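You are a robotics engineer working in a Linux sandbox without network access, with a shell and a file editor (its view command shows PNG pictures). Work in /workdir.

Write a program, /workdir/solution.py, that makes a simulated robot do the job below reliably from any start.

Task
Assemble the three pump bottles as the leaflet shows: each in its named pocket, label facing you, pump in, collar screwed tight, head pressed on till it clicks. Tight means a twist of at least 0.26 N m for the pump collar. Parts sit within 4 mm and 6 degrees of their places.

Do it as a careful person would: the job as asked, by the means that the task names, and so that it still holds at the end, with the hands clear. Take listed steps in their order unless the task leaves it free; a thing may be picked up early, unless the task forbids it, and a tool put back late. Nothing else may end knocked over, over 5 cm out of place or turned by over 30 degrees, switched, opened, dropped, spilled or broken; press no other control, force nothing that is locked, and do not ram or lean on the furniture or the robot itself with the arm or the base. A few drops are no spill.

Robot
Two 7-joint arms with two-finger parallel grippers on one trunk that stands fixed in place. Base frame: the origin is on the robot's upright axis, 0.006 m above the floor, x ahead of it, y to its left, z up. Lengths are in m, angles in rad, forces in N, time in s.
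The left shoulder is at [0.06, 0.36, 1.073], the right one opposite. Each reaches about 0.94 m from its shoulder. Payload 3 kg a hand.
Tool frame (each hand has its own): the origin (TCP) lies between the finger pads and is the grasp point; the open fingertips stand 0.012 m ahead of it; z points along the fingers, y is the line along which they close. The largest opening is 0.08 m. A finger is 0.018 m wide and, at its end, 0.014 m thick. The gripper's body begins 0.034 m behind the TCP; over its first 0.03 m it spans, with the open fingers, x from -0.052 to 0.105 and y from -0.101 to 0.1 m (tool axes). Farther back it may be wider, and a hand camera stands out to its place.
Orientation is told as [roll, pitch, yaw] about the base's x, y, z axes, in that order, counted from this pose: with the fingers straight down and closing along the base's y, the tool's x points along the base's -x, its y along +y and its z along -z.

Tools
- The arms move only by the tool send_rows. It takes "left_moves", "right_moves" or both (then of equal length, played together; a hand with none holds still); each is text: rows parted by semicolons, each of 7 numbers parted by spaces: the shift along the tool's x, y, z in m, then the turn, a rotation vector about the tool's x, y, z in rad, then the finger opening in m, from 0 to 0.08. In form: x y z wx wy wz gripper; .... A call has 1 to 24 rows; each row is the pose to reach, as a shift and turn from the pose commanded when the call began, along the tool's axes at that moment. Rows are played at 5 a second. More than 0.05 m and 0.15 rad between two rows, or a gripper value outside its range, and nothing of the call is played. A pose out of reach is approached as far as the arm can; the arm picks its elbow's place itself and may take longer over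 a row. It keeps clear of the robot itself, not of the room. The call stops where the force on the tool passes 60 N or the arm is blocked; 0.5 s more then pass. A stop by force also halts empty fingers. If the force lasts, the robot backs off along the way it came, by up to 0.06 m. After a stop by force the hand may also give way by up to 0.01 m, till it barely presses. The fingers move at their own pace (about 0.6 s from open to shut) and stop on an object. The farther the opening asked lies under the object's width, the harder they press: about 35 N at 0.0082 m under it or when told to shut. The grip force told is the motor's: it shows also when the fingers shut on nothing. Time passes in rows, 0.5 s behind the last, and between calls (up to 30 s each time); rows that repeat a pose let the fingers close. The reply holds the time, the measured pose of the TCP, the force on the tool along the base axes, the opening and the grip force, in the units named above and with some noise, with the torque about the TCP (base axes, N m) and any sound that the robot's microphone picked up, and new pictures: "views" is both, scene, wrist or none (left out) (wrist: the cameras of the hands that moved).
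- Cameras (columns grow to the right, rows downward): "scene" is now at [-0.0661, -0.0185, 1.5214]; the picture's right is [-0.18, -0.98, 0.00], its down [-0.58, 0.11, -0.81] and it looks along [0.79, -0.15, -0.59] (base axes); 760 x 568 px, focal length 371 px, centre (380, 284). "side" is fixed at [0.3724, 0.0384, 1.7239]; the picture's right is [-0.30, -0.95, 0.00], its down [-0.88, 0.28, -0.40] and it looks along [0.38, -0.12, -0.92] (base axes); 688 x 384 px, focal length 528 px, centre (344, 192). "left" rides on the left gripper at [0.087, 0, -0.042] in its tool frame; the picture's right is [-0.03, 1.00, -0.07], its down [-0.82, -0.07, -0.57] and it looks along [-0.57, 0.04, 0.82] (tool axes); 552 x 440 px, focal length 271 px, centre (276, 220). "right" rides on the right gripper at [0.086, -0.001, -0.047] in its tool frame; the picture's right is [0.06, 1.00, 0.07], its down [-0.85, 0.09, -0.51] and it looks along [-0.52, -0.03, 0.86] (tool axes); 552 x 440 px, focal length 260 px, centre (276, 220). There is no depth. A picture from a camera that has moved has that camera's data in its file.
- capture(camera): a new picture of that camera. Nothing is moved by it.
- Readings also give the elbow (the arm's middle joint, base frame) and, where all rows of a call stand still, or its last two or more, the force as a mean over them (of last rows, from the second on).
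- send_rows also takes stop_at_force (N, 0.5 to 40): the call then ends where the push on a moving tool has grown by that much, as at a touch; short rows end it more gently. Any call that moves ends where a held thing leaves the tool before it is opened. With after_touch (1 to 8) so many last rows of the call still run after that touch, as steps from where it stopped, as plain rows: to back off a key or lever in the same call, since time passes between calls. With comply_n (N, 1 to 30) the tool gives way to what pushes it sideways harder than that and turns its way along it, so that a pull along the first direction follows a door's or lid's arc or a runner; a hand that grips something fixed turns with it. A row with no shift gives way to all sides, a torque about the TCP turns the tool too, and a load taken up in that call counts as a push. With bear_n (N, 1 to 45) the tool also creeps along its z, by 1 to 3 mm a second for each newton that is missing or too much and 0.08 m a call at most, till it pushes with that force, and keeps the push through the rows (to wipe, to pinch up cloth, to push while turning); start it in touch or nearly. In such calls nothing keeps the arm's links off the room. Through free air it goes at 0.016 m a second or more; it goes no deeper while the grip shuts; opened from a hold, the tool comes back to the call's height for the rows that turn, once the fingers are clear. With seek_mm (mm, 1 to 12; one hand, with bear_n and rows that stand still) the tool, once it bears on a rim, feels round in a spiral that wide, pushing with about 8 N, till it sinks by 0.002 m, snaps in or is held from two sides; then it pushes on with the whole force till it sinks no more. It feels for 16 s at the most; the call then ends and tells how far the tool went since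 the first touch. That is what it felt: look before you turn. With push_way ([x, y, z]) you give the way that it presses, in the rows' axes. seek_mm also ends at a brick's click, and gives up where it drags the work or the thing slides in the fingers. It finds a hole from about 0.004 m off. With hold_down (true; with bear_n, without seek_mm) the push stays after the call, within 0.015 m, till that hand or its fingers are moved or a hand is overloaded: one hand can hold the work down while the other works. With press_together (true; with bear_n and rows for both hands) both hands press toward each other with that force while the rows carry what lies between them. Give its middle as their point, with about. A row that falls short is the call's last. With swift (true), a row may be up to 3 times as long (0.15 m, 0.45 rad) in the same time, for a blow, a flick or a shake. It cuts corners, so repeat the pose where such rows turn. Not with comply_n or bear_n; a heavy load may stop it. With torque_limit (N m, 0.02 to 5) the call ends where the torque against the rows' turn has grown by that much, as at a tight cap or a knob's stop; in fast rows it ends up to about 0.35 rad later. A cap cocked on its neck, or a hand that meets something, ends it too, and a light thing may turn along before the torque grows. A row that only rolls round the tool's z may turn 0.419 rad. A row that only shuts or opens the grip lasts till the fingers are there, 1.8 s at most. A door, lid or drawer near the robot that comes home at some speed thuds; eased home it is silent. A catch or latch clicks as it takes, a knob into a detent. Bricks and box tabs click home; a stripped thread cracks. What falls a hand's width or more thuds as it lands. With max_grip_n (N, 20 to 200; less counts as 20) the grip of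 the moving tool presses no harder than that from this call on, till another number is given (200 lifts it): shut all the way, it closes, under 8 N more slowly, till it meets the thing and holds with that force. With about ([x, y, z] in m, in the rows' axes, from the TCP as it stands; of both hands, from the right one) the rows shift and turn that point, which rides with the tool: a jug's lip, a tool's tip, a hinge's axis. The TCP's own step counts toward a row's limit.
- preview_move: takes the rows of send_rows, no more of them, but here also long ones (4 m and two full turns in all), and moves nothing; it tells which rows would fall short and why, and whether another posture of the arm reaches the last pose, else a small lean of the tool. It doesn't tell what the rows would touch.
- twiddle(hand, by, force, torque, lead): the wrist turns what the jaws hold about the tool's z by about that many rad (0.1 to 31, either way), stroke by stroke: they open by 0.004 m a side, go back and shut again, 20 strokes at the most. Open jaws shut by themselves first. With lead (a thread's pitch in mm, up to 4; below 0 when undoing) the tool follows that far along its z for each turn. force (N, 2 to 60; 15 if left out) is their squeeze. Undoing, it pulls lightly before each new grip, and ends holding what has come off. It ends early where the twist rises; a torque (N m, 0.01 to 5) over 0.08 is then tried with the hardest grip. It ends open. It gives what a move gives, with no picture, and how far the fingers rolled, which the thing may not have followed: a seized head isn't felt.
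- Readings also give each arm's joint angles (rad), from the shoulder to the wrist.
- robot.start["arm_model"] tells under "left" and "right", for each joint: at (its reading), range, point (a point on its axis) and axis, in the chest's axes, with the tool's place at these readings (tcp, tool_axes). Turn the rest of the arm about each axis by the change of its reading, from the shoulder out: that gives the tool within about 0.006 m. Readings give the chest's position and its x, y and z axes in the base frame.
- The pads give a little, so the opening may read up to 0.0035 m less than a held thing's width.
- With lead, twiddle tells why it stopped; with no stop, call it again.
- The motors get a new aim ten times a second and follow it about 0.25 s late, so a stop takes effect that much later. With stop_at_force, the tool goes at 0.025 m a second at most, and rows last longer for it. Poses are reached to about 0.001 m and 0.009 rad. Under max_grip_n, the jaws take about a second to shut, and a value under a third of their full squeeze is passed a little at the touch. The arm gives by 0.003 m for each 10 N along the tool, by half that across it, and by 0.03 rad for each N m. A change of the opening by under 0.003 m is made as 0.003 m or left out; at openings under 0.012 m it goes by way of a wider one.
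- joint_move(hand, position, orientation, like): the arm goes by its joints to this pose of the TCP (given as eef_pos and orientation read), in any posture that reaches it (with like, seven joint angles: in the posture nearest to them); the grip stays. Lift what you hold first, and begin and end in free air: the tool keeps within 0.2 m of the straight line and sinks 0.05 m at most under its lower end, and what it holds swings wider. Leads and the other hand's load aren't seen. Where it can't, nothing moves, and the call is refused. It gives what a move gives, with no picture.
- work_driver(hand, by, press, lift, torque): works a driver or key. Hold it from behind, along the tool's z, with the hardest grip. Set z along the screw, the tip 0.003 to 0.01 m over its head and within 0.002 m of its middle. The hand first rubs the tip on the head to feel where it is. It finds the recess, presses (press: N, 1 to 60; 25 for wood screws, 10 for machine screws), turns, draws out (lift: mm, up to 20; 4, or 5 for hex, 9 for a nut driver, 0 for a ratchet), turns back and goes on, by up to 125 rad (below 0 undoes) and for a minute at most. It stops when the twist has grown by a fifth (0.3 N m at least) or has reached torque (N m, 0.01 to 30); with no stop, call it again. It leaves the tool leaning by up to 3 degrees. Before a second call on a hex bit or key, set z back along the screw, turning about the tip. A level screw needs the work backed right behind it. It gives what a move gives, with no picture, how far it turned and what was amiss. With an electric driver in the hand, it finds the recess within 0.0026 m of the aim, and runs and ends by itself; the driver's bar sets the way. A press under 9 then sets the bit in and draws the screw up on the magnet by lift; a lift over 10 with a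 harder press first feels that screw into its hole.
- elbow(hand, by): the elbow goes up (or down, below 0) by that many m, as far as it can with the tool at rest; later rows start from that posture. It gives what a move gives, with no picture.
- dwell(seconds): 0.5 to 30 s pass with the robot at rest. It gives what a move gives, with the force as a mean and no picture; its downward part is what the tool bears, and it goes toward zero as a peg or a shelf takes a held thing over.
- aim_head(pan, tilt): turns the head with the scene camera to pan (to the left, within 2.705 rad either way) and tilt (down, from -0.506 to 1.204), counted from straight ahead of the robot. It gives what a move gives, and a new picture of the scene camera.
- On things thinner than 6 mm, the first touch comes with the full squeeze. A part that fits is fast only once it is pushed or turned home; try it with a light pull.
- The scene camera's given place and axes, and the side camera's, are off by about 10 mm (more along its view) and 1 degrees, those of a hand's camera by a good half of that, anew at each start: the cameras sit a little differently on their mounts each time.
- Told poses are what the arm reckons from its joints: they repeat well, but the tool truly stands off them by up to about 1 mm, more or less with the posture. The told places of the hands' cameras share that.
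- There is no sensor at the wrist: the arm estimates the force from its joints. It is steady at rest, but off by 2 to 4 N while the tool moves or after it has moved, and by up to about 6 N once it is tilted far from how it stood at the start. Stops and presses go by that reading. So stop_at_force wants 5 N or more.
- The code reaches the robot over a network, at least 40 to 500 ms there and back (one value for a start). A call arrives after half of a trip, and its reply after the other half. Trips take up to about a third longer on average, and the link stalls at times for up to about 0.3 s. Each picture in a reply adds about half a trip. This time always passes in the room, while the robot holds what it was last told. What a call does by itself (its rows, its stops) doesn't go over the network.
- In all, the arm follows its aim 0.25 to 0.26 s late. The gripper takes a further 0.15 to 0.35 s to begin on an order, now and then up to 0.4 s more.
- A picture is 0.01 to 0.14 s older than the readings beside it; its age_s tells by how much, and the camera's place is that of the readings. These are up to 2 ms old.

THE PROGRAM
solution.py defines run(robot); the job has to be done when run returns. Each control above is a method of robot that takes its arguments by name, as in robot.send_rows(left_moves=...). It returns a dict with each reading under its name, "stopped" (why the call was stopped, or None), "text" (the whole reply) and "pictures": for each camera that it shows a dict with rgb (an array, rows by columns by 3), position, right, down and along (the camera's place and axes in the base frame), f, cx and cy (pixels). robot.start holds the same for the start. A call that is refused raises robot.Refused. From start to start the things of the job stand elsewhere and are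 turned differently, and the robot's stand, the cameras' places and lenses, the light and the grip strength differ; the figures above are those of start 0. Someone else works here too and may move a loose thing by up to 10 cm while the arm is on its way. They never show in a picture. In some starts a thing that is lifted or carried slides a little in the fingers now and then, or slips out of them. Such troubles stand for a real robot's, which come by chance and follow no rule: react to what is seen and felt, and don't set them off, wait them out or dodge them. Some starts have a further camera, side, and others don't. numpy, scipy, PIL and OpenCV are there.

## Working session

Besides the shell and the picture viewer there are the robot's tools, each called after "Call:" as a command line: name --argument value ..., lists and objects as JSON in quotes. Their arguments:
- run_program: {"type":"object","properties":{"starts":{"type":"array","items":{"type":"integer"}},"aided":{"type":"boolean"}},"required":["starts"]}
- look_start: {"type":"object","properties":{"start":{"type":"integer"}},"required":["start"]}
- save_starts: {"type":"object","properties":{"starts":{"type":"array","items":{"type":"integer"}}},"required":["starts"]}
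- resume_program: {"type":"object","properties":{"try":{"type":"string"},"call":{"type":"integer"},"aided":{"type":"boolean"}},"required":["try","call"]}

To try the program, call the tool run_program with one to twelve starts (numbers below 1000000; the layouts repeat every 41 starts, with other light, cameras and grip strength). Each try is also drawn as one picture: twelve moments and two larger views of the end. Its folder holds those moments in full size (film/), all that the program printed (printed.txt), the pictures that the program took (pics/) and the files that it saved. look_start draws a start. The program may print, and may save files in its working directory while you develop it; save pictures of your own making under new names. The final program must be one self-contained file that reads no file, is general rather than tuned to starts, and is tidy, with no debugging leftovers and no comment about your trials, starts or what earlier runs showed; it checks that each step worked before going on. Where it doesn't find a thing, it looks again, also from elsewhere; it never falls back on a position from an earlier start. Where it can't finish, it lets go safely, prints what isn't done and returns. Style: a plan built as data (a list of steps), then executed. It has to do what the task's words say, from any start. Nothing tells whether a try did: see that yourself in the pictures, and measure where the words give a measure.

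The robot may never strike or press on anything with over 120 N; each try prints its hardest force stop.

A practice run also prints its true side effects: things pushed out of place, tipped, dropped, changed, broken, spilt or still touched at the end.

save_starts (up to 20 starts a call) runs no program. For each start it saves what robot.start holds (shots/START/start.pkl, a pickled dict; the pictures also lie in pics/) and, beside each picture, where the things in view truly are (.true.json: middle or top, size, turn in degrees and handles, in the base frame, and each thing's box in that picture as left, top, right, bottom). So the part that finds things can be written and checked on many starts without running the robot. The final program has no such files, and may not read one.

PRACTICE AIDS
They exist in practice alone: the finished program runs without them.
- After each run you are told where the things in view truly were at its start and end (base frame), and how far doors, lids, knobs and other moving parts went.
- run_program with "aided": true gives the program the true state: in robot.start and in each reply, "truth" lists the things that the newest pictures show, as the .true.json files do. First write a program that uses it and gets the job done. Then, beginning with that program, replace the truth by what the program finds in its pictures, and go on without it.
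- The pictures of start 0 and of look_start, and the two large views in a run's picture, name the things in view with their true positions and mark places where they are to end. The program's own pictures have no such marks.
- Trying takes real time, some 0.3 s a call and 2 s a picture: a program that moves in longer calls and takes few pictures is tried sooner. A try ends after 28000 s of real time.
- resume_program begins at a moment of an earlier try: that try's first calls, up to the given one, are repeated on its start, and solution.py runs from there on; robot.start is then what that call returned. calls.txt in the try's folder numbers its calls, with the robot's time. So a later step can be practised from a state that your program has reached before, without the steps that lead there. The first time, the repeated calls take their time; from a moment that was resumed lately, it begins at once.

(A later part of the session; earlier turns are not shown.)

View /workdir/view/a.png

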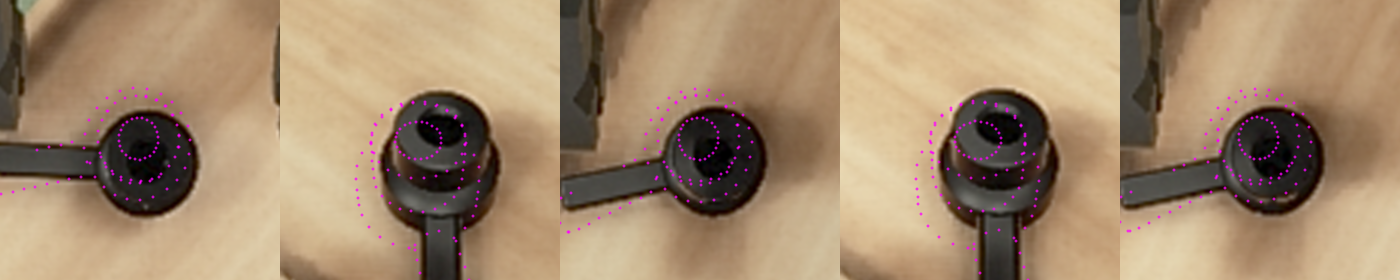

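```bash
cd /workdir && wc -l src/* && cat src/60_hands.py
```

```text
   120 src/10_geometry.py
   152 src/15_shapes.py
    57 src/16_parts.py
   235 src/20_arm.py
   228 src/30_vision.py
   317 src/40_bench.py
   392 src/50_plan.py
   274 src/60_hands.py
   355 src/70_job.py
  2130 total


# ---------------------------------------------------------------- looking, taking and putting

@contextlib.contextmanager
def trying(transfer, part):
    """Note a grip that fails, so that another is preferred; if it shuts on nothing, the part is looked for."""
    try:
        yield
    except Trouble:
        part.failed_grips += (transfer.tool,)
        part.lost |= transfer.arm.width < 0.002
        raise


def take_anew(arm, why):
    """The trouble that sends a held part back to where it came from, for a fresh grip."""
    arm.transfer.seat = arm.transfer.origin
    return Trouble(f"the {arm.held.name} {why} and is taken anew")


class Hands:
    """The two arms at the bench. One works at a time, while the other waits aside or steadies the work."""

    def __init__(self, robot):
        self.arms = self.left, self.right = Arm(robot, "left"), Arm(robot, "right")
        self.bench = Bench()
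        self.glances = itertools.cycle((0, 0.4, -0.4))

    def park(self, *arms):
        for arm in arms:
            if not arm.is_at(arm.home):
                arm.move(*route(self.bench, arm, arm.gate))
                arm.fold()

    def travel(self, arm, goal):
        self.park(*(other for other in self.arms if other is not arm and not other.steadying))
        arm.move(*route(self.bench, arm, goal))
        arm.keep_elbow_up()

    def look(self, target, azimuths, distance=0.28, pitch=0.6, arms=None):
        """Pictures of a point from those of these directions that a hand can get to."""
        views = []
        for azimuth in azimuths:
            options = []
            for arm in arms or [arm for arm in self.arms if arm.held] or self.arms:
                if not arm.held:
                    arm.opening = WIDE_OPEN
                nearest = itertools.islice(vantages(self.bench, arm, target, distance, azimuth, pitch), 3)
                options += [(cost + apart(tool, arm.pose) + apart(tool, arm.home), arm, tool) for cost, tool in nearest]
            if options:
                _, arm, tool = min(options, key=lambda option: option[0])
                self.travel(arm, tool)
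                views.append(arm.picture())
        return views

    def find_front(self, thing, views):
        """Turn a bottle's or the holder's frame to its label or its name plates, with more looks if need be."""
        bench, looked_at = self.bench, set()
        while True:
            if thing is bench.holder:
                evidence, bench.order = bench.read_plates(views)
            else:
                evidence = bench.read_label(thing, views) + thing.blank_sides
            azimuths = wrap(yaw_of(thing.pose) + np.pi / 2 + thing.shape.period * np.arange(len(evidence)))
            doubtful = set(np.flatnonzero(evidence > -0.5))
            if evidence.max() > 1 or len(doubtful) == 1 or doubtful <= looked_at:
                break
            side = min(doubtful - looked_at, key=lambda side: abs(azimuths[side]) - evidence[side])
            looked_at.add(side)
            views = views + self.look(thing.at + 0.03 * Z, [0.75 * azimuths[side]], pitch=0.8)
        thing.pose = thing.pose @ pose(turn=evidence.argmax() * thing.shape.period * Z)
        thing.blank_sides = np.roll(np.clip(evidence, -0.4, 0), -evidence.argmax())

    def find(self, thing):
        """Look for a thing that is not where it was, from several sides."""
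        bench = self.bench
        thing.lost, thing.blank_sides = True, 0.0
        middle = upright(*thing.at[:2], bench.table)
        views = self.look(middle[:3, 3], np.add((0.6, -0.6), next(self.glances)), 0.36, 0.45)
        if not bench.spot_anywhere(thing, views, middle, 0.18):
            raise Trouble(f"the {thing.name} is not to be found")
        if thing.kind in ("holder", "bottle") and not bench.load(thing) and not thing.lying:
            self.find_front(thing, views)

    def approach(self, part, seat, arms):
        """Bring an open hand over a part, and see that the part is still there and the way to it clear."""
        bench = self.bench
        for least in (CLEARLY_SEEN if part.shape is HOLDER else SEEN, SEEN, SEEN, SEEN):
            if part.lost:
                self.find(part.rests_on if part.shape is PUMP and part.rests_on is bench.tray else part)
            transfer = plan_transfer(bench, arms, part, seat)
            if transfer is None:
                raise OutOfReach(f"no hand can bring the {part.name} to its place")
            arm, planned = transfer.arm, part.pose
            arm.opening = transfer.opening
            with trying(transfer, part):
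                self.travel(arm, transfer.path[-1])
            view = arm.picture()
            if part.rests_on is bench.tray:
                bench.refresh_tray(view)
            part.lost = not bench.spot(part, [view], least=least)
            gaps = bench.clearance(part.pose @ inverse(planned) @ transfer.path, arm.opening, (part,))
            if not part.lost and apart(part.pose, planned) < 0.005 and gaps.min() >= 0:
                return transfer
        with trying(transfer, part):
            raise Trouble(f"the {part.name} does not stay in its place")

    def take(self, part, seat, arms=None):
        """Pick a part up in a way that suits its seat."""
        transfer = self.approach(part, seat, arms or self.arms)
        arm, grip = transfer.arm, part.pose @ transfer.tool
        with trying(transfer, part):
            arm.move(shifted(grip, HOVER * transfer.way), step=0.025)
            arm.reach(grip, part.name)
            arm.grip(transfer.width, part.name)
        arm.held, arm.held_pose, arm.transfer, part.rests_on = part, inverse(arm.pose) @ part.pose, transfer, None
        arm.move(shifted(grip, (handling_of(part).lift or HOVER) * transfer.way), step=0.012)
        return arm

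    def deliver(self):
        """Put what is held where it was meant to go or, if that has failed twice, back for a fresh grip."""
        for arm in self.arms:
            if arm.held:
                arm.transfer.tries += 1
                self.put(arm, arm.transfer.seat if arm.transfer.tries < 3 else arm.transfer.origin)

    def present(self, arm, seat):
        """Bring the held part over its seat, and line the two up by the camera."""
        bench, entry = self.bench, handling_of(arm.held).entry * Z
        for _ in range(4):
            self.travel(arm, shifted(seat.pose, entry) @ inverse(arm.held_pose))
            if not seat.support:
                return
            view = arm.picture()
            bench.spot_in_hand(arm, view)
            if not all(bench.spot(each, [view]) for each in dict.fromkeys((bench.holder, seat.support))):
                self.find(bench.holder)
            goal = shifted(seat.pose, entry) @ inverse(arm.held_pose)
            if arm.is_at(goal, 0.005):
                arm.settle(goal)
                return
        raise Trouble(f"the {arm.held.name} does not line up with its place")

    def put(self, arm, seat):
        """Lower the held part onto its seat by touch, and let go."""
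        part, highest = arm.held, seat.pose[2, 3] + handling_of(arm.held).proud
        self.present(arm, seat)
        goal = seat.pose @ inverse(arm.held_pose)
        if part.shape is HEAD and seat.support:
            self.push_onto_stem(arm, goal, seat.support)
        else:
            self.lower(arm, shifted(goal, -0.004 * Z), highest)
        self.let_go(arm, part, seat)

    @staticmethod
    def lower(arm, goal, highest):
        """Lower the held part till it is home; if it lands too high, feel round, then try a little to each side."""
        part = arm.held
        if arm.feel(goal, force=7) and part.at[2] > highest:
            arm.seek()
        if part.at[2] > highest and part.kind == "bottle" and arm.transfer.seat.support:
            raise take_anew(arm, "does not go into its pocket")
        for way in yaw_of(goal) + np.pi * np.array([0, 1, 0.5, -0.5]):
            if part.at[2] > highest:
                beside = shifted(goal, 0.003 * level(way))
                arm.hop(beside, arm.pose[2, 3] + 0.005)
                arm.feel(beside, force=7)
        if part.at[2] > highest:
            raise Trouble(f"the {part.name} does not go home")

    def push_onto_stem(self, arm, goal, bottle):
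        """Touch the stem with the rim of the held head, then around its middle, and shove where it sinks in.

        A stiff head hardly sinks at a light touch, so a slight dip is tried with a firmer one.
        """
        def touch(ahead, aside, height):
            tool = shifted(goal, 0.0013 * (ahead * np.cross(Z, goal[:3, 1]) + aside * goal[:3, 1]))
            arm.hop(tool, height)
            if not arm.feel(shifted(tool, -0.007 * Z), force=6, step=0.002):
                raise take_anew(arm, "does not meet the stem")
            return arm.pose[2, 3]

        def soundings():
            for spot in grid:
                yield spot, 0.0009
            deepest = grid[np.argmax(np.exp(-cdist(grid, grid) ** 2) @ (depths - np.median(depths)))]
            yield from [(deepest, 0.0005)] * 3

        grid = sorted(itertools.product(range(-3, 4), ROW), key=lambda spot: np.hypot(spot[0] - 0.1, 1.6 * spot[1]))
        rim, depths = touch(0, 3.5, goal[2, 3] + 0.015), []
        for aim, enough in soundings():
            if 0.00025 < rim - touch(*aim, rim + 0.003) < 0.0009:
                arm.feel(shifted(arm.pose, -0.025 * Z), force=float(arm.reading("finger_force")) / 3, step=0.002)
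            depths.append(rim - arm.pose[2, 3])
            if depths[-1] < enough:
                continue
            if arm.clicked or arm.shove(0.002) or (arm.pose[2, 3] > rim - 0.003 and arm.shove(0.003)):
                return
            if self.pulls_along(arm, bottle, rim + 0.006 - arm.pose[2, 3]):
                return
            rim, before = touch(0, 3.5, rim + 0.005), rim
            if abs(before - rim) > 0.0015:
                break
        raise take_anew(arm, "does not go onto the stem")

    def pulls_along(self, arm, bottle, lift):
        """Try a held head with a light pull: if the bottle's collar comes along, set it down again."""
        bench, low = self.bench, arm.pose
        collar = next(part for part in bench.load(bottle) if part.shape is COLLAR)
        bench.spot(bench.holder, [arm.picture()])
        arm.move(shifted(low, lift * Z), step=0.004)
        seen = bench.spot_on_axis(collar, shifted(collar.pose, 0.004 * Z), [arm.picture()])
        fast = seen.at[2] > collar.at[2] + 0.0035
        if fast:
            arm.feel(low)
        return fast

    def let_go(self, arm, part, seat):
        """Open the hand, and see from a little higher that the part stays on its seat and not on a pad."""
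        grip, part.rests_on, part.lost = arm.pose, seat.support, True
        arm.release()
        for wipe in (0, 0.008, -0.008):
            if wipe:
                arm.feel(grip)
                arm.feel(grip @ pose(wipe * X))
            arm.move(shifted(grip, 0.018 * Z), step=0.01)
            if self.sits(part, seat, [arm.picture()]):
                arm.move(within_reach(arm, shifted(grip, HOVER * Z)), step=0.02)
                return
        raise Trouble(f"the {part.name} does not sit in its place")

    def sits(self, part, seat, views):
        """Whether the pictures show a part on its seat."""
        bench, part.pose = self.bench, seat.pose
        if seat.support:
            bench.holder.lost = not bench.spot(bench.holder, views)
            seen = bench.spot_on_axis(part, seat.pose, views)
            part.lost = seen.agreement < SEEN or norm(seen.at - part.at) > handling_of(part).proud
            part.pose = part.pose if part.lost else upright(*part.at, yaw_of(seen.pose))
        else:
            part.lost = not bench.spot(part, views)
        return not part.lost

    def back_off(self):
        """After a trouble, lift the working hand clear."""
        for arm in self.arms:
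            with contextlib.suppress(Trouble):
                if not arm.is_at(arm.home):
                    if not arm.held and arm.opening == 0:
                        arm.release()
                    if arm.pose[2, 3] < self.bench.table + 0.28:
                        arm.feel(shifted(arm.pose, HOVER * way_out(self.bench, arm)), force=30)

    def catch_up(self):
        """Find the holder if it may have moved, and put down what is still held."""
        holder = self.bench.holder
        if holder and (holder.lost or self.bench.load(holder) and any(arm.wary for arm in self.arms)):
            self.find(holder)
        self.deliver()

    def withdraw(self):
        """Set down what is still held where it came from, and take the hands away."""
        for arm in sorted(self.arms, key=lambda arm: not arm.held):
            with contextlib.suppress(Trouble):
                if arm.held:
                    self.put(arm, arm.transfer.origin)
            with contextlib.suppress(Trouble):
                if arm.held:
                    arm.feel(shifted(arm.pose, -0.3 * Z))
                    arm.release()
            self.back_off()
            with contextlib.suppress(Trouble):
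                self.park(arm)
```

```bash
cd /workdir && cat src/40_bench.py
```

```text
# ---------------------------------------------------------------- what is known of the table

SEEN, CLEARLY_SEEN = 0.42, 0.65
STANDING = np.diag((0.02, 0.02, 0, 0, 0, 0.3))
LYING = np.diag((0.02, 0.02, 0.005, 0.2, 0.2, 0.3))
FLOATING = np.diag((0.03, 0.03, 0.02, 0, 0, 0.3))
ON_AXIS = np.diag((0.0001, 0.0001, 0.01, 0, 0, 0.1))
COCKED = np.diag((0.0005, 0.0005, 0.001, 0.1, 0.1, 0.1))
HELD_FIRM = np.diag((0, 0.0005, 0.003, 0, 0, 0))
HELD_PUSHED = np.diag((0.003, 0.0005, 0.003, 0, 0, 0))
HELD_TURNED = np.diag((0.0002, 0.0005, 0.003, 0.01, 0.1, 0.1))
MOUNT_SLACK = (0.005, 0.007)
CELL = 0.005
GROUND = np.stack(np.meshgrid(np.arange(0.4, 1.1, CELL), np.arange(-0.6, 0.8, CELL), 0, indexing="ij"), -1)[:, :, 0]


def ground_cells(points):
    cells = np.round((points[..., :2] - GROUND[0, 0, :2]) / CELL).astype(int)
    return tuple(np.clip(cells[..., axis], 0, GROUND.shape[axis] - 1) for axis in range(2))


def front_grid(xs, zs, depth):
    """Points on a thing's front, in its own frame, row by row."""
    return np.array([[(x, -depth, z) for x in xs] for z in zs])


def mistaken(seen, others):
    """Whether a sighting is that of another, known thing of the same kind."""
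    middle = (seen.shape is HEAD) * HEAD_TOP / 2 * Z
    return any(np.hypot(*(seen.to_base(middle) - other.to_base(middle))[:2]) < 0.018 * seen.scale
               for other in others if other.kind == seen.kind)


class Bench:
    """Where the things are, and where there is room."""

    def __init__(self):
        self.things, self.table, self.scale = [], 0.0, 1.0
        self.holder = self.tray = None
        self.order = COLOURS
        self.room = np.zeros(GROUND.shape[:2])
        self.backdrop = self.bottle_spots = np.zeros((0, 3))

    def named(self, name):
        return next(thing for thing in self.things if thing.name == name)

    def load(self, thing):
        """Everything that rests on a thing."""
        direct = [other for other in self.things if other.rests_on is thing]
        return direct + [more for other in direct for more in self.load(other)]

    def move(self, thing, to):
        change = to @ inverse(thing.pose)
        for each in (thing, *self.load(thing)):
            each.pose = change @ each.pose

    def pocket(self, place):
        """A bottle's pose in the holder's frame."""
        return pose(self.scale * (place * POCKET_PITCH * X + POCKET_FLOOR * Z))

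    def add(self, names, shape, views, at, reach, rests_on=None):
        """Find so many standing things of a shape around a point."""
        sample = Thing(names[0], shape, scale=self.scale, rests_on=rests_on)
        stances = [upright(*at, yaw) for yaw in shape.yaws()]
        sightings, found = search(sample, views, self.things, stances, reach, FLOATING, tries=3 * len(names) + 1), []
        for seen in sorted(sightings, key=lambda seen: -agreement(seen, views, self.things, by_paint=0.6)):
            if seen.agreement > 0.7 * SEEN and all(apart(seen.pose, other.pose) > 0.02 for other in found):
                found.append(seen)
        if len(found) < len(names):
            raise Trouble(f"the {names[len(found)]} is not to be seen")
        found = [replace(seen, name=name, pose=upright(*seen.at[:2], at[2], yaw_of(seen.pose)))
                 for seen, name in zip(found, names)]
        self.things += found
        return found

    def find_holder(self, views):
        stances = [upright(0.77, 0.1, height, yaw) for height in (0.70, 0.74, 0.78) for yaw in HOLDER.yaws()]
        sightings = [seen for view in views[1:-1]
                     for seen in search(Thing("holder", HOLDER), [view], [], stances, 0.24, FLOATING, tries=2)]
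        self.holder = max(sightings, key=lambda seen: seen.agreement, default=None)
        if self.holder is None or self.holder.agreement < SEEN:
            raise Trouble("the holder is not to be seen")
        self.things = [self.holder]
        self.calibrate(views, 0.06)

    def find_parts(self, left_views, right_views):
        (x, y, _), floor = self.holder.at, self.table + TRAY_FLOOR * self.scale
        for colour in COLOURS:
            self.add([f"{colour} bottle"], BOTTLES[colour], left_views, (x - 0.05, y + 0.3, floor), 0.3)
        ordinals = ("first", "second", "third")
        pumps = self.add([f"{which} pump" for which in ordinals], PUMP, right_views,
                         (x, y - 0.3, self.table + RACK_TOP * self.scale), 0.24)
        right, middle, left = sorted((pump.at for pump in pumps), key=lambda at: at[1])
        if norm(left + right - 2 * middle) > 0.02:
            raise Trouble("the pumps are not to be seen in their rack")
        rack = upright(*middle[:2], self.table, np.arctan2(*(right - left)[1::-1]))
        self.tray = Thing("pump tray", PUMP_TRAY, rack @ pose(-RACK_LINE * self.scale * Y), self.scale)
        self.things.append(self.tray)
        for pump in pumps:
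            pump.rests_on = self.tray
        for name, shape in (("collar", COLLAR), ("head", HEAD)):
            self.add([f"{which} {name}" for which in ordinals], shape, right_views,
                     self.tray.to_base((0, -0.03, TRAY_FLOOR)), 0.14, self.tray)

    def calibrate(self, views, reach):
        """Fit the things, their scale, the table's height and the cameras' mounts to all views at once."""
        guides = {}
        for thing, view in itertools.product(self.things, views):
            if thing is not self.tray and len(view.edges(thing, self.things)) > 0.6 * len(thing.outline(view.eye)):
                for seen in search(thing, [view], self.things, [thing.pose], reach, FLOATING, tries=2)[:1]:
                    if seen.agreement > SEEN:
                        guides[thing, view] = seen
        if len({view for _, view in guides}) < len(views) / 2:
            raise Trouble("the pictures do not agree")
        fit(self.things, views, self.things, STANDING, (0.05, 0.1), MOUNT_SLACK, (30, 20, 10, 6, 4, 3), guides)
        fit(self.things, views, self.things, STANDING, (0.01, 0.02), MOUNT_SLACK)
        self.table, self.scale = self.holder.at[2], self.holder.scale

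    def set_height(self, table, views):
        """Take the table's height from a touch, and fit the cameras' mounts to that."""
        for share in (0.5, 1):
            rise = share * (table - self.table)
            self.table += rise
            for thing in self.things:
                thing.pose = shifted(thing.pose, rise * Z)
            fit(self.things, views, self.things, STANDING, (0, 0.02), MOUNT_SLACK)
        self.scale = self.holder.scale

    def map_table(self, views):
        """Note how much bare table there is around each spot, and what stands behind the work."""
        points = (GROUND + self.table * Z).reshape(-1, 3)
        looks, green, wood = np.zeros((3, len(points)))
        table_red, table_blue, _ = tints(TABLE_GREEN)
        for view in views:
            seen, colours = view.sees(points, self.things), view.colours(points)
            red, blue, _ = tints(colours)
            looks += seen
            green += seen & (abs(red - table_red + 0.02) < 0.09) & (abs(blue - table_blue + 0.03) < 0.15)
            wood += seen & (red - blue > 0.3) & (red > 0.05)
        under = [(abs(thing.to_own(points)[:, :2]) < thing.shape.points[:, :2].max(axis=0) + rim).all(axis=1)
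                 for thing, rim in ((self.holder, 0.008), (self.tray, 0.004), (self.holder, 0.05))]
        bare = (green > 0.45 * looks) | under[0] | (under[2] & (looks == 0))
        bare = ndimage.median_filter(bare.reshape(self.room.shape), 5)
        self.room = CELL * ndimage.distance_transform_edt(np.pad(bare & ~under[1].reshape(bare.shape), 1))[1:-1, 1:-1]
        low = bare | ((green + wood > 0.4 * looks) | under[1]).reshape(bare.shape)
        behind = ndimage.binary_opening(~low & (GROUND[..., 0] > self.holder.at[0]), iterations=5)
        behind = np.logical_or.accumulate(ndimage.binary_propagation(behind & (GROUND[..., 0] > 1.0), mask=behind))
        face = GROUND[behind & ~ndimage.binary_erosion(behind, border_value=1)][::2]
        self.backdrop = np.vstack([face + (self.table + height) * Z for height in np.arange(0.03, 0.28, 0.03)])

    def face_tints(self, thing, turn, grid, views):
        """For each view that shows a side of a thing: how squarely it does, and the tints on a grid there."""
        side = replace(thing, pose=thing.pose @ pose(turn=turn * Z))
        points = side.to_base(grid)
        for view in views:
            facing = unit(points.mean(axis=(0, 1)) - view.eye) @ side.pose[:3, 1]
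            if facing > 0.25 and view.sees(points.reshape(-1, 3), self.things).all():
                yield facing, np.array(tints(view.colours(points)))

    def read_label(self, bottle, views):
        """Evidence for the label on each of a bottle's sides: above 0 it is there, at 0 the side is unseen."""
        grid = front_grid(np.linspace(-0.015, 0.015, 7), (0.030, 0.041, 0.083, 0.093), 0.026)
        evidence = np.zeros(4)
        for side in range(4):
            for facing, (_, _, light) in self.face_tints(bottle, side * np.pi / 2, grid, views):
                lighter = min(np.median(light[1] - light[0]), np.median(light[2] - light[3]))
                evidence[side] += facing * np.clip(lighter / 0.08 - 1, -1, 2)
        return evidence

    def read_plates(self, views):
        """Evidence for the name plates on the holder's front and back, with the order of their colours."""
        grid = front_grid(POCKET_PITCH * (np.arange(36) / 12 - 1.5 + 1 / 24), (0.015, 0.024, 0.031), 0.046)
        hues = {"brown": (0.8, -0.3), "green": (-0.8, -0.5), "blue": (-0.4, 0.9)}
        orders = list(itertools.permutations(COLOURS))
        evidence = np.zeros((2, len(orders)))
        for side in range(2):
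            for facing, tint in self.face_tints(self.holder, side * np.pi, grid, views):
                plates = np.median((tint[:2, :2].mean(axis=1) - tint[:2, 2]).reshape(2, 3, 12)[..., 2:-2], axis=-1).T
                match = np.array([np.sum((plates - plates.mean(axis=0)) * [hues[colour] for colour in order])
                                  for order in orders])
                evidence[side] += facing * np.maximum(match / 0.1 - 1, -1)
        return evidence.max(axis=1), orders[evidence.max(axis=0).argmax()]

    def spot(self, thing, views, reach=0.012, stances=None, least=SEEN):
        """Look for a thing, with what rests on it, around where it is believed to be; tells whether it is there."""
        load = self.load(thing)
        for bottle in (other for other in load if other.rests_on is self.holder):
            self.move(bottle, thing.pose @ self.pocket(round(thing.to_own(bottle.at)[0] / POCKET_PITCH)))
        others = [other for other in self.things if other is not thing and other not in load and not other.lost]
        slack = STANDING * (1, 1, 1, 1, 1, thing.shape.period > 0 and thing.rests_on is not self.holder)
        whole, pivot = thing.joined(load), pose(views[0].tool[:3, 3] if load and views else thing.at)
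        if stances:
            sightings = [seen for poses in stances for seen in search(
                whole, views, others, poses, reach, LYING if tilt_of(poses[0]) else slack, tries=6)]
        else:
            sightings = search(whole, views, others, [thing.pose], reach, slack, tries=1) + [
                fitted(whole, pivot @ pose(turn=turn * Z) @ inverse(pivot) @ thing.pose, views, others, slack)
                for turn in ((0, 0.05, -0.05, 0.12, -0.12, 0.2, -0.2, 0.28, -0.28) if slack[5, 5] else (0,))]
            if thing.kind == "bottle" and slack[5, 5]:
                # A bottle's outline changes little with a small turn, so a turn has to show clearly.
                unturned = fitted(whole, thing.pose, views, others, slack * (1, 1, 1, 1, 1, 0))
                sightings = [unturned] + [seen for seen in sightings if seen.agreement > unturned.agreement + 0.035]
        if thing.shape is HEAD:
            sightings = [seen for seen in best_first(sightings) if not mistaken(seen, others)]
            sightings = [self.weigh_stance(seen, views, others) for seen in sightings[:4]]
        for seen in best_first(sightings):
            thing.agreement = seen.agreement
            if seen.agreement < least:
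                break
            if not mistaken(seen, others):
                turn = 0 if seen.lying else yaw_of(inverse(thing.pose) @ seen.pose)
                self.move(thing, seen.pose @ pose(turn=(wrap(turn, whole.shape.period or 1e-6) - turn) * Z))
                thing.lost = False
                return True
        return False

    def weigh_stance(self, head, views, others):
        """A head's sighting in the stance that fits best; a mere tip onto the spout has to show clearly."""
        on_tray = np.all(abs(self.tray.to_own(head.at)[:2]) < PUMP_TRAY.points[:, :2].max(axis=0))
        floor = self.tray.to_base(TRAY_FLOOR * Z)[2] if on_tray else head.to_base(HEAD.points)[:, 2].min()
        sightings = []
        for stance in head.stances():
            stance = shifted(stance, carry(stance, head.scale * HEAD_GRIP * Z) * (-1, -1, 0))
            poses = [upright(*head.to_base(HEAD_GRIP * Z)[:2], floor, heading_of(head.pose) + turn) @ stance
                     for turn in (0, 0.2, -0.2)]
            sightings += [fitted(head, poses[0], views, others, STANDING),
                          *search(head, views, others, poses, 0.012, STANDING, tries=1)]
        return max(sightings, key=lambda seen: seen.agreement + (0.04 if seen.lying else -0.11 * tilt_of(seen.pose)))

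    def spot_anywhere(self, thing, views, middle, reach):
        """Look for a thing that stands, or else has fallen over, on the table, on a tray or on the holder."""
        levels = ((0, TRAY_FLOOR), (POCKET_FLOOR, HOLDER_TOP))[:1 + (apart(middle, self.holder.pose) < 0.18)]
        standing = [[middle @ upright(0, 0, floor * self.scale, yaw)
                     for floor in floors for yaw in thing.joined(self.load(thing)).shape.yaws()]
                    for floors in ([(0,)] if thing is self.holder else levels)]
        fallen = [[middle @ upright(0, 0, floor, yaw) @ thing.fallen(share * fall) for yaw in np.arange(35) * 0.18]
                  for floor, share in ((0.003, 1), (HOLDER_TOP, 1), (0.003, 0.75)) for fall in thing.shape.falls[:1]]
        return (self.spot(thing, views, reach, standing, CLEARLY_SEEN if fallen else SEEN)
                or bool(fallen) and self.spot(thing, views, reach, standing + fallen))

    def refresh_tray(self, view):
        """Take the places of the rack and of the parts near the hand anew from a close picture."""
        things = [thing for thing in self.load(self.tray) if apart(thing.pose, view.tool) < 0.1]
        rack = self.tray.to_base([(x, RACK_LINE - 0.021, RACK_TOP + 0.001) for x in np.linspace(-0.1, 0.1, 9)])
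        for thing in things + [self.tray] * bool(view.sees(rack, self.things).mean() > 0.4):
            seen = fitted(thing, thing.pose, [view], self.things, STANDING)
            if seen.agreement > 0.6:
                thing.pose = seen.pose

    def spot_on_axis(self, part, frame, views):
        """The best sighting of a part at a pose or a little above it; a head may also be turned or cocked."""
        slack = ON_AXIS * (1, 1, 1, 1, 1, part.shape.period > 0)
        turns = (0, 0.2, -0.2, 0.4, -0.4, 0.6, -0.6) if part.shape is HEAD else (0,)
        sightings = [fitted(part, frame @ upright(0, 0, rise, turn), views, self.things, slack)
                     for rise in (-0.003, 0, 0.003, 0.006, 0.009) for turn in turns]
        if part.shape is HEAD and best_first(sightings)[0].agreement < SEEN:
            sightings += [fitted(part, frame @ pose(0.007 * Z, 0.25 * level(way)), views, self.things, COCKED)
                          for way in ALL_ROUND[::4]]
        return best_first(sightings)[0]

    def spot_in_hand(self, arm, view):
        """See whether the held part has slid between the fingers, or has turned.

        A collar is seen edge on, which tells too little of its distance from the camera.
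        """
        part, tool = arm.held, arm.pose
        axes = linalg.block_diag(np.column_stack([tool[:3, :2], Z]), tool[:3, :3])
        axes[:3] += np.cross(axes[3:].T, part.at - tool[:3, 3]).T
        axes[:, 5] *= part.shape.period > 0
        slid = [shifted(part.pose, -drop * Z) for drop in (0, 0.003, 0.006, 0.009)]
        pushed = [shifted(guess, 0.004 * side * tool[:3, 0])
                  for guess in slid[:3] for side in SIDES if part.shape is not COLLAR]
        turns = [angle * axis for angle in (0.12, -0.12, 0.26, -0.26) for axis in (Y, Z)[:1 + (part.shape.period > 0)]]
        turned = [tool @ pose(turn=turn) @ inverse(tool) @ guess for guess in slid[::2] for turn in turns]
        cases = ((slid, HELD_FIRM, 0), (pushed, HELD_PUSHED, 0.11), (turned, HELD_TURNED, 0.11))
        doubts = {fitted(part, guess, [view], self.things, axes @ slack): doubt
                  for guesses, slack, doubt in cases for guess in guesses}
        seen = max(doubts, key=lambda seen: seen.agreement - doubts[seen])
        part.agreement = seen.agreement
        if seen.agreement > SEEN:
            part.pose, arm.held_pose = seen.pose, inverse(tool) @ seen.pose

    def free_radius(self, spots, part):
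        """For each spot, the horizontal distance to the nearest foot of anything but this part."""
        points = np.vstack([thing.to_base(thing.shape.points) for thing in self.things if thing is not part])
        return norm((spots[:, None] - points[points[:, 2] < self.table + 0.04])[..., :2]).min(axis=1)

    def within_span(self, tool):
        """Whether a hand stays over the span of the work, beside which a wall may stand."""
        return all((side * carry(tool, HAND_CORNERS)[:, 1]).max()
                   < max(0.57, *(side * thing.at[1] + 0.14 for thing in self.things)) for side in SIDES)

    def clearance_of(self, arm, poses):
        held = arm.held and replace(arm.held, pose=arm.held_pose)
        return self.clearance(poses, max(arm.opening, arm.width), (arm.held,), held).min()

    def clearance(self, poses, opening, ignored=(), held=None):
        """For each tool pose, the least distance of the hand and of what it holds from everything else."""
        points = np.vstack([self.backdrop] + [thing.to_base(thing.shape.points)
                                              for thing in self.things if thing not in ignored])
        bodies = [(pose(), 1.0, (*HAND_BODY, *fingers_at(round(opening, 3))))]
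        if held is not None:
            bodies.append((held.pose, held.scale, held.shape.prisms))
        poses = np.asarray(poses)
        points = points[cdist(poses[:, :3, 3], points).min(axis=0, initial=1) < 0.29]
        gaps = np.minimum(0.05, 0.008 + lowest(poses, HAND_CORNERS) - self.table - TRAY_FLOOR)
        for offset, scale, prisms in bodies:
            centres = scale * np.array([prism.centre for prism in prisms])
            radii = scale * np.array([prism.radius for prism in prisms])
            for index, frame in enumerate(poses @ offset):
                for prism, close in zip(prisms, cdist(carry(frame, centres), points) < radii[:, None] + 0.025):
                    if close.any():
                        own = (points[close] - frame[:3, 3]) @ frame[:3, :3] / scale
                        gaps[index] = min(gaps[index], scale * prism.distance(own).min())
        return gaps
```

```bash
cd /workdir && cat src/70_job.py
```

```text
# ---------------------------------------------------------------- the steps of the job

STROKE, FREE_THREAD = 2.35, 10.0
LEAST_TWIST, TIGHT_ENOUGH, TIGHT = 0.26, 0.40, 0.48
STIFFNESS = 3600
SEAT_HEIGHTS = {"pump": BOTTLE_TOP, "collar": BOTTLE_TOP - COLLAR_LOOSE, "head": BOTTLE_TOP + STEM_TOP - HEAD_DEPTH}


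def neck_height(bottle):
    """How high the TCP is over a bottle's foot when the fingers hold its collar, with the palm clear of the stem."""
    return (BOTTLE_TOP + STEM_TOP) * bottle.scale - 0.029


class Job(Hands):
    def __init__(self, robot):
        super().__init__(robot)
        self.viewpoints = itertools.cycle([(0, 0, 0), (0.04, 0.05, -0.04), (-0.03, -0.05, 0.03), (0.06, -0.03, 0.02)])
        self.chosen, self.turned, self.holder_slides = {}, dict.fromkeys(ROW, 0.0), False

    def survey(self):
        bench = self.bench = Bench()
        offset, views = next(self.viewpoints), []
        for arm, sides in ((self.right, (-0.05, -0.3)), (self.left, (0.18, 0.45))):
            arm.balance, arm.mount_error, arm.opening = None, np.zeros(6), WIDE_OPEN
            for side in sides:
                self.travel(arm, tool_pose(np.add((0.62, side, 1.1), offset), lean=-0.15))
                views.append(arm.picture())
        views.sort(key=lambda view: view.eye[1])
        bench.find_holder(views)
        bench.find_parts(views[2:], views[:2])
        bench.map_table(views)
        bottles = [thing for thing in bench.things if thing.kind == "bottle"]
        among_bottles = np.mean([bottle.at for bottle in bottles], axis=0) + 0.06 * Z
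        views += self.look(among_bottles, (-1.1, 0, 1.1), arms=[self.left])
        views += self.look(bench.holder.at, (0.5,), arms=[self.right])
        views += self.look(bench.tray.at + 0.06 * Z, yaw_of(bench.tray.pose) + np.array([2.4, 1.5]), 0.25,
                           arms=[self.right])
        bench.calibrate(views, 0.03)
        bench.map_table(views)
        bench.set_height(self.touch_table(), views)
        bench.bottle_spots = np.array([bottle.at for bottle in bottles])
        for thing in (bench.holder, *bottles):
            self.find_front(thing, views)

    def touch_table(self):
        """The table's height, from a light touch of the shut fingers on a bare spot."""
        bench, arm = self.bench, self.right
        spots = GROUND[bench.room > 0.03][::5] + bench.table * Z
        for spot in spots[np.argsort(norm(spots - bench.holder.at + 0.15 * X + 0.1 * Y))]:
            tool = tool_pose(spot + FINGERTIP * Z)
            if path_cost(bench, arm, rising(shifted(tool, 0.012 * Z), 0.05), 0, ()) < 0.15:
                arm.opening = 0.0
                self.travel(arm, shifted(tool, 0.06 * Z))
                arm.feel(shifted(tool, 0.02 * Z))
                if arm.feel(shifted(tool, -0.012 * Z), force=6, step=0.002) and arm.is_at(tool, 0.008):
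                    arm.send([STILL] * 6, bear_n=7)
                    height = arm.pose[2, 3] - FINGERTIP
                    arm.move(shifted(tool, HOVER * Z))
                    return height
                break
        raise Trouble("the table was not felt where it is seen")

    def face_holder(self):
        bench = self.bench
        place = next((place for place in holder_places(bench, self.left, self.right)[:40]
                      if plan_transfer(bench, self.arms, bench.holder, Seat(None, place))), None)
        if place is None:
            raise Trouble("there is no room to turn the holder")
        if place is not bench.holder.pose:
            self.bring(bench.holder, Seat(None, place))
        views = self.look_from_front(bench.holder.at)
        bench.holder.lost = not bench.spot(bench.holder, views)
        evidence, bench.order = bench.read_plates(views)
        if bench.holder.lost or evidence[0] <= 0:
            self.find(bench.holder)
            raise Trouble("the name plates are not to be seen in front")

    def look_from_front(self, target, azimuths=(0,)):
        return self.look(target, np.add(azimuths, wrap(yaw_of(self.bench.holder.pose) - FACING_ROBOT)), pitch=0.75)

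    def bring(self, part, seat, stopovers=6):
        """Get a part onto its seat, if need be by way of other places."""
        if seat.support and part.lost and apart(part.pose, seat.pose) < 0.02:
            part.rests_on = seat.support
            if not self.sits(part, seat, self.look_from_front(seat.pose[:3, 3], (0.5, -0.5))):
                part.rests_on = None
        if seat.support and part.rests_on is seat.support:
            return
        try:
            self.take(part, seat)
            self.deliver()
        except OutOfReach:
            was_lying = part.lying
            stop = stopovers and part.shape.falls and (plan_righting(self.bench, self.arms, part) if was_lying else
                                                       plan_stopover(self.bench, self.arms, part, seat))
            if not stop:
                if tilt_of(part.pose) > 0.1:
                    self.find(part)
                raise
            self.take(part, stop)
            self.deliver()
            part.lost = was_lying and part.kind == "bottle"
            self.bring(part, seat, stopovers - 1)

    def bottle_at(self, place):
        return self.bench.named(f"{self.bench.order[ROW.index(place)]} bottle")

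    def seat_bottle(self, place):
        bench, bottle = self.bench, self.bottle_at(place)
        self.bring(bottle, Seat(bench.holder, bench.pocket(place)))
        views = self.look_from_front(bottle.at + 0.05 * Z)
        bench.spot(bench.holder, views)
        self.find_front(bottle, views)
        if abs(yaw_of(inverse(bench.holder.pose) @ bottle.pose)) > 0.1:
            bottle.rests_on = None
            raise Trouble("the label does not face the front")

    def seat_for(self, kind, place):
        return Seat(self.bottle_at(place), pose(self.bench.scale * SEAT_HEIGHTS[kind] * Z))

    def mount(self, kind, place):
        """Put the handiest loose part of a kind on a bottle."""
        bench, seat = self.bench, self.seat_for(kind, place)
        part = self.chosen.get((kind, place))
        if part is None or not (part.lost or part.rests_on is seat.support):
            self.chosen[kind, place] = None
            costs = {part: transfer_cost(bench, self.arms, part, seat)
                     for part in bench.things if part.kind == kind and part not in self.chosen.values()}
            part = self.chosen[kind, place] = min(costs, key=costs.get)
            if kind == "collar" and costs[part] > AWKWARD:
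                with contextlib.suppress(OutOfReach):
                    self.rake(part, place)
                self.deliver()
        self.bring(part, seat)

    def rake(self, collar, place):
        """Draw a collar away from the rack with the tube of a pump."""
        bench, pump = self.bench, self.chosen["pump", place]
        goal = rake_goal(bench, self.arms, collar, self.seat_for("collar", place))
        plan_rake(bench, self.right, inverse(tool_pose(PUMP_GRIP * Z)), collar, goal)
        arm = self.take(pump, self.seat_for("pump", place), [self.right])
        outside, over, *stroke = plan_rake(bench, arm, arm.held_pose, collar, goal)
        self.travel(arm, outside)
        arm.move(over, step=0.015)
        view, planned = arm.picture(), collar.at - pump.to_base(-TUBE_LENGTH * Z)
        bench.spot_in_hand(arm, view)
        if bench.spot(collar, [view]):
            change = collar.at - pump.to_base(-TUBE_LENGTH * Z) - planned
            arm.settle(shifted(over, change))
            arm.move(*(shifted(corner, change) for corner in stroke), step=0.006)
        arm.move(outside, step=0.015)
        collar.pose, collar.failed_grips = pose(goal), ()
        collar.lost = not bench.spot(collar, [arm.picture()])

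    def reach_neck(self, arm, bottle, yaw, lean=0.0):
        """Bring the open fingers around the neck of a bottle in the holder; returns their pose."""
        bench, height = self.bench, neck_height(bottle)
        arm.opening = COLLAR_WIDTH * bench.scale + 0.01
        self.travel(arm, tool_pose(bottle.at + (height + 0.055) * Z, yaw, lean))
        view = arm.picture()
        bench.holder.lost = not (bench.spot(bench.holder, [view]) and bench.spot(bottle, [view]))
        if bench.holder.lost:
            raise Trouble("the holder is not where it was")
        tool = tool_pose(bottle.at + height * Z, yaw, lean)
        arm.settle(shifted(tool, 0.05 * Z))
        arm.reach(tool, bottle.name)
        return tool

    def steady(self, place):
        """Hold an outer bottle with the hand on its side, leaning away from the other hand, if there is room."""
        bench, bottle, arm = self.bench, self.bottle_at(place), self.arms[place > 0]
        attitude = yaw_of(bench.holder.pose) - FACING_ROBOT - 1.15 * arm.sign, 0.5
        path = rising(tool_pose(bottle.at + neck_height(bottle) * Z, *attitude), HOVER)
        if path_cost(bench, arm, path, 0.06, (bottle, *bench.load(bottle))) < 3:
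            self.reach_neck(arm, bottle, *attitude)
            arm.grip((COLLAR_WIDTH if self.turned[place] else NECK_WIDTH) * bench.scale, bottle.name)
            arm.steadying = True

    def screw_collar(self, place):
        bench, bottle, collar = self.bench, self.bottle_at(place), self.chosen["collar", place]
        sunk = min(COLLAR_LOOSE + THREAD_PITCH * self.turned[place] / (2 * np.pi), COLLAR_TIGHT)
        collar.pose = bottle.pose @ pose(bench.scale * (BOTTLE_TOP - sunk) * Z)
        if place and self.holder_slides:
            self.steady(-place)
        free = [arm for arm in self.arms if not arm.steadying]
        neck, front = bottle.at + neck_height(bottle) * Z, yaw_of(bench.holder.pose) - FACING_ROBOT
        sweeps = {arm: front - arm.sign * np.pi / 2 + np.linspace(STROKE, -STROKE, 5) / 2 for arm in free}
        arm = min(free, key=lambda arm: 0.3 * arm.is_at(arm.home)
                  + max(arm.strain(tool_pose(neck, yaw)) for yaw in sweeps[arm]))
        start, idle = self.reach_neck(arm, bottle, sweeps[arm][0]), [arm.twist]
        for _ in range(12):
            arm.grip(COLLAR_WIDTH * bench.scale, collar.name)
            idle.append(arm.twist)
            self.turned[place] += STROKE
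            if self.turned[place] < FREE_THREAD:
                tight = self.run_down(arm, idle)
            else:
                tight = self.tighten(arm, np.median(idle), watch=len(free) > 1)
            arm.release()
            arm.roll_to(start)
            if tight:
                self.let_go(arm, collar, Seat(bottle, pose(bench.scale * (BOTTLE_TOP - COLLAR_TIGHT) * Z)))
                self.back_off()
                return
        raise Trouble("the collar does not get tight")

    @staticmethod
    def run_down(arm, idle):
        """One brisk stroke along the free part of the thread."""
        rows = [((0.002 + THREAD_PITCH * turn / (2 * np.pi)) * Z, turn * Z) for turn in np.linspace(0, STROKE, 9)]
        arm.send([*rows, (rows[-1][0] - rows[0][0], rows[-1][1])], torque_limit=0.6)
        idle.append(arm.twist)

    def tighten(self, arm, idle, watch):
        """Turn in small steps, bearing down so that the holder stays; tells whether the twist reached its measure.

        A watched holder that is seen to turn along is borne down on harder, and turned back in the end.
        """
        holder = self.bench.holder
        turned, twists, stops, drags, placed = 0, [0] * 6, 0, 0, holder.pose
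        bearing_down = [(press / STIFFNESS * Z, 0 * Z) for press in (15, 25, 35)]
        arm.send(bearing_down)
        while turned < STROKE and drags < 2 and np.mean(twists[-3:]) < TIGHT and np.mean(twists[-6:]) < TIGHT_ENOUGH:
            seated = drags or np.mean(twists[-4:]) > 0.15 or np.mean(twists[-2:]) > 0.15 or twists[-1] > 0.22
            press = min(40, arm.reading("finger_force")) + 8 * drags if seated else 27
            missing = press - arm.reading("ft_force")[2]
            step = 0.1 if not seated else 0.035 if missing < 7 else 0.01
            if arm.send([(np.clip(missing / STIFFNESS, -0.004, 0.004) * Z, step * Z)]):
                stops += 1
                if stops > 2 or arm.send(bearing_down):
                    raise Trouble("the hand was stopped on the collar")
            turned += step
            twists.append(arm.twist - idle)
            if watch and len(twists) % 3 == 0:
                drags += self.holder_drag(arm, holder.pose) > 0.05
        arm.send([(0 * Z, -0.015 * Z)] * 5, bear_n=1)
        dragged = watch and self.holder_drag(arm, placed)
        if dragged > 0.06:
            arm.send([(0 * Z, -turn * Z) for turn in np.linspace(0, dragged + 0.03, 10)])
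            self.bench.move(holder, placed)
            known, self.holder_slides = self.holder_slides, True
            if not known and np.mean(twists[-3:]) < TIGHT:
                raise Trouble("the holder turns along")
        return turned < STROKE and np.mean(twists[-3:]) > LEAST_TWIST

    def holder_drag(self, arm, since):
        """How far a new picture shows the holder turned along from an earlier pose."""
        self.bench.spot(self.bench.holder, [arm.picture()], least=0)
        return -yaw_of(inverse(since) @ self.bench.holder.pose)

    def press_head(self, place):
        """Press a head home and level with the shut fingertips, and feel its height."""
        bench, head, seat = self.bench, self.chosen["head", place], self.seat_for("head", place)
        top = seat.pose[:3, 3] + (HEAD_TOP * bench.scale + FINGERTIP) * Z
        ways = [(arm, tool_pose(top, yaw_of(seat.pose) - FACING_ROBOT, lean)) for arm in self.arms for lean in LEANS]
        arm, tool = min(ways, key=lambda way: strain_cost(way[0].strain(shifted(way[1], 0.03 * Z)))
                        + way[0].is_at(way[0].home) + 30 * tilt_of(way[1] @ FINGERS_DOWN))
        arm.opening = 0.0
        self.travel(arm, shifted(tool, 0.03 * Z))
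        arm.move(shifted(tool, 0.012 * Z), step=0.01)
        for step in (0.002, 0.003):
            arm.feel(shifted(tool, -0.004 * Z))
            arm.shove(step)
            proud = arm.pose[2, 3] - top[2]
            if proud < 0.003:
                break
        arm.move(shifted(tool, 0.03 * Z), step=0.01)
        if abs(proud) > 0.003 or not self.sits(head, seat, [arm.picture()]):
            raise Trouble("the head does not go home")

    def aim_spout(self, place):
        """Turn a head on its stem, if its spout does not point to the front."""
        head, seat, size = self.chosen["head", place], self.seat_for("head", place), self.bench.scale
        tool = tool_pose(HEAD_GRIP * size * Z, -FACING_ROBOT)
        for _ in range(3):
            if abs(yaw_of(inverse(seat.pose) @ head.pose)) < 0.05:
                return
            arm = min(self.arms, key=lambda arm: arm.strain(seat.pose @ tool) + 0.3 * arm.is_at(arm.home))
            arm.opening = HEAD_WIDTH * size + 0.012
            self.travel(arm, shifted(head.pose @ tool, 0.04 * Z))
            arm.reach(head.pose @ tool, head.name)
            arm.grip(HEAD_WIDTH * size, head.name)
            arm.move(seat.pose @ tool)
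            self.let_go(arm, head, seat)
        raise Trouble("the spout does not turn to the front")

    def inspect(self):
        """See the whole set from two sides: the spouts in front, and every part in its place."""
        bench = self.bench
        views = self.look_from_front(bench.holder.at + 0.09 * Z, (0.5, -0.5))
        if not bench.spot(bench.holder, views):
            self.find(bench.holder)
            raise Trouble("the holder is not where it was")
        for place in ROW:
            head, seat = self.chosen["head", place], self.seat_for("head", place)
            if self.sits(head, seat, views) and abs(yaw_of(inverse(seat.pose) @ head.pose)) > 0.07:
                self.aim_spout(place)
                raise Trouble("a spout had to be turned")
        for part in bench.load(bench.holder):
            seen = fitted(part, part.pose, views, bench.things, FLOATING)
            if part.shape is not PUMP and (seen.agreement < SEEN or norm(seen.at - part.at) > 0.004):
                raise Trouble(f"the {part.name} does not sit as it should")


@dataclass(frozen=True)
class Step:
    what: str
    action: object
    arguments: tuple = ()
    any_order: bool = False


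POCKETS = dict(zip(ROW, ("left", "middle", "right")))
PLAN = [Step("look over the table", Job.survey),
        Step("set the holder with its name plates to the front", Job.face_holder),
        *(Step(f"stand the {POCKETS[place]} bottle in its pocket", Job.seat_bottle, (place,), any_order=True)
          for place in ROW[::-1]),
        *(Step(f"put the {POCKETS[place]} pump in", Job.mount, ("pump", place)) for place in ROW),
        *(step for place in ROW for step in (
            Step(f"lay the {POCKETS[place]} collar on", Job.mount, ("collar", place)),
            Step(f"screw the {POCKETS[place]} collar tight", Job.screw_collar, (place,)))),
        *(step for place in ROW for step in (
            Step(f"put the {POCKETS[place]} head on", Job.mount, ("head", place)),
            Step(f"press the {POCKETS[place]} head home", Job.press_head, (place,)),
            Step(f"point the {POCKETS[place]} spout to the front", Job.aim_spout, (place,)))),
        Step("check the finished set", Job.inspect)]
ATTEMPTS = 5


def carry_out(job, step):
    """Try a step, and again after a trouble; tells whether it was done."""
    for _ in range(ATTEMPTS):
        try:
            job.catch_up()
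            step.action(job, *step.arguments)
            job.left.wary = job.right.wary = False
            return True
        except Trouble as trouble:
            print(f"Trying to {step.what}: {trouble}.")
            job.back_off()
    return False


def run(robot):
    job, undone = Job(robot), list(PLAN)
    while undone:
        due = list(itertools.takewhile(lambda step: step.any_order, undone)) or undone[:1]
        done = next((step for step in due if carry_out(job, step)), None)
        if done is None:
            break
        undone.remove(done)
    job.withdraw()
    print(f"Not done: {'; '.join(step.what for step in undone)}." if undone else "The three bottles are assembled.")
```

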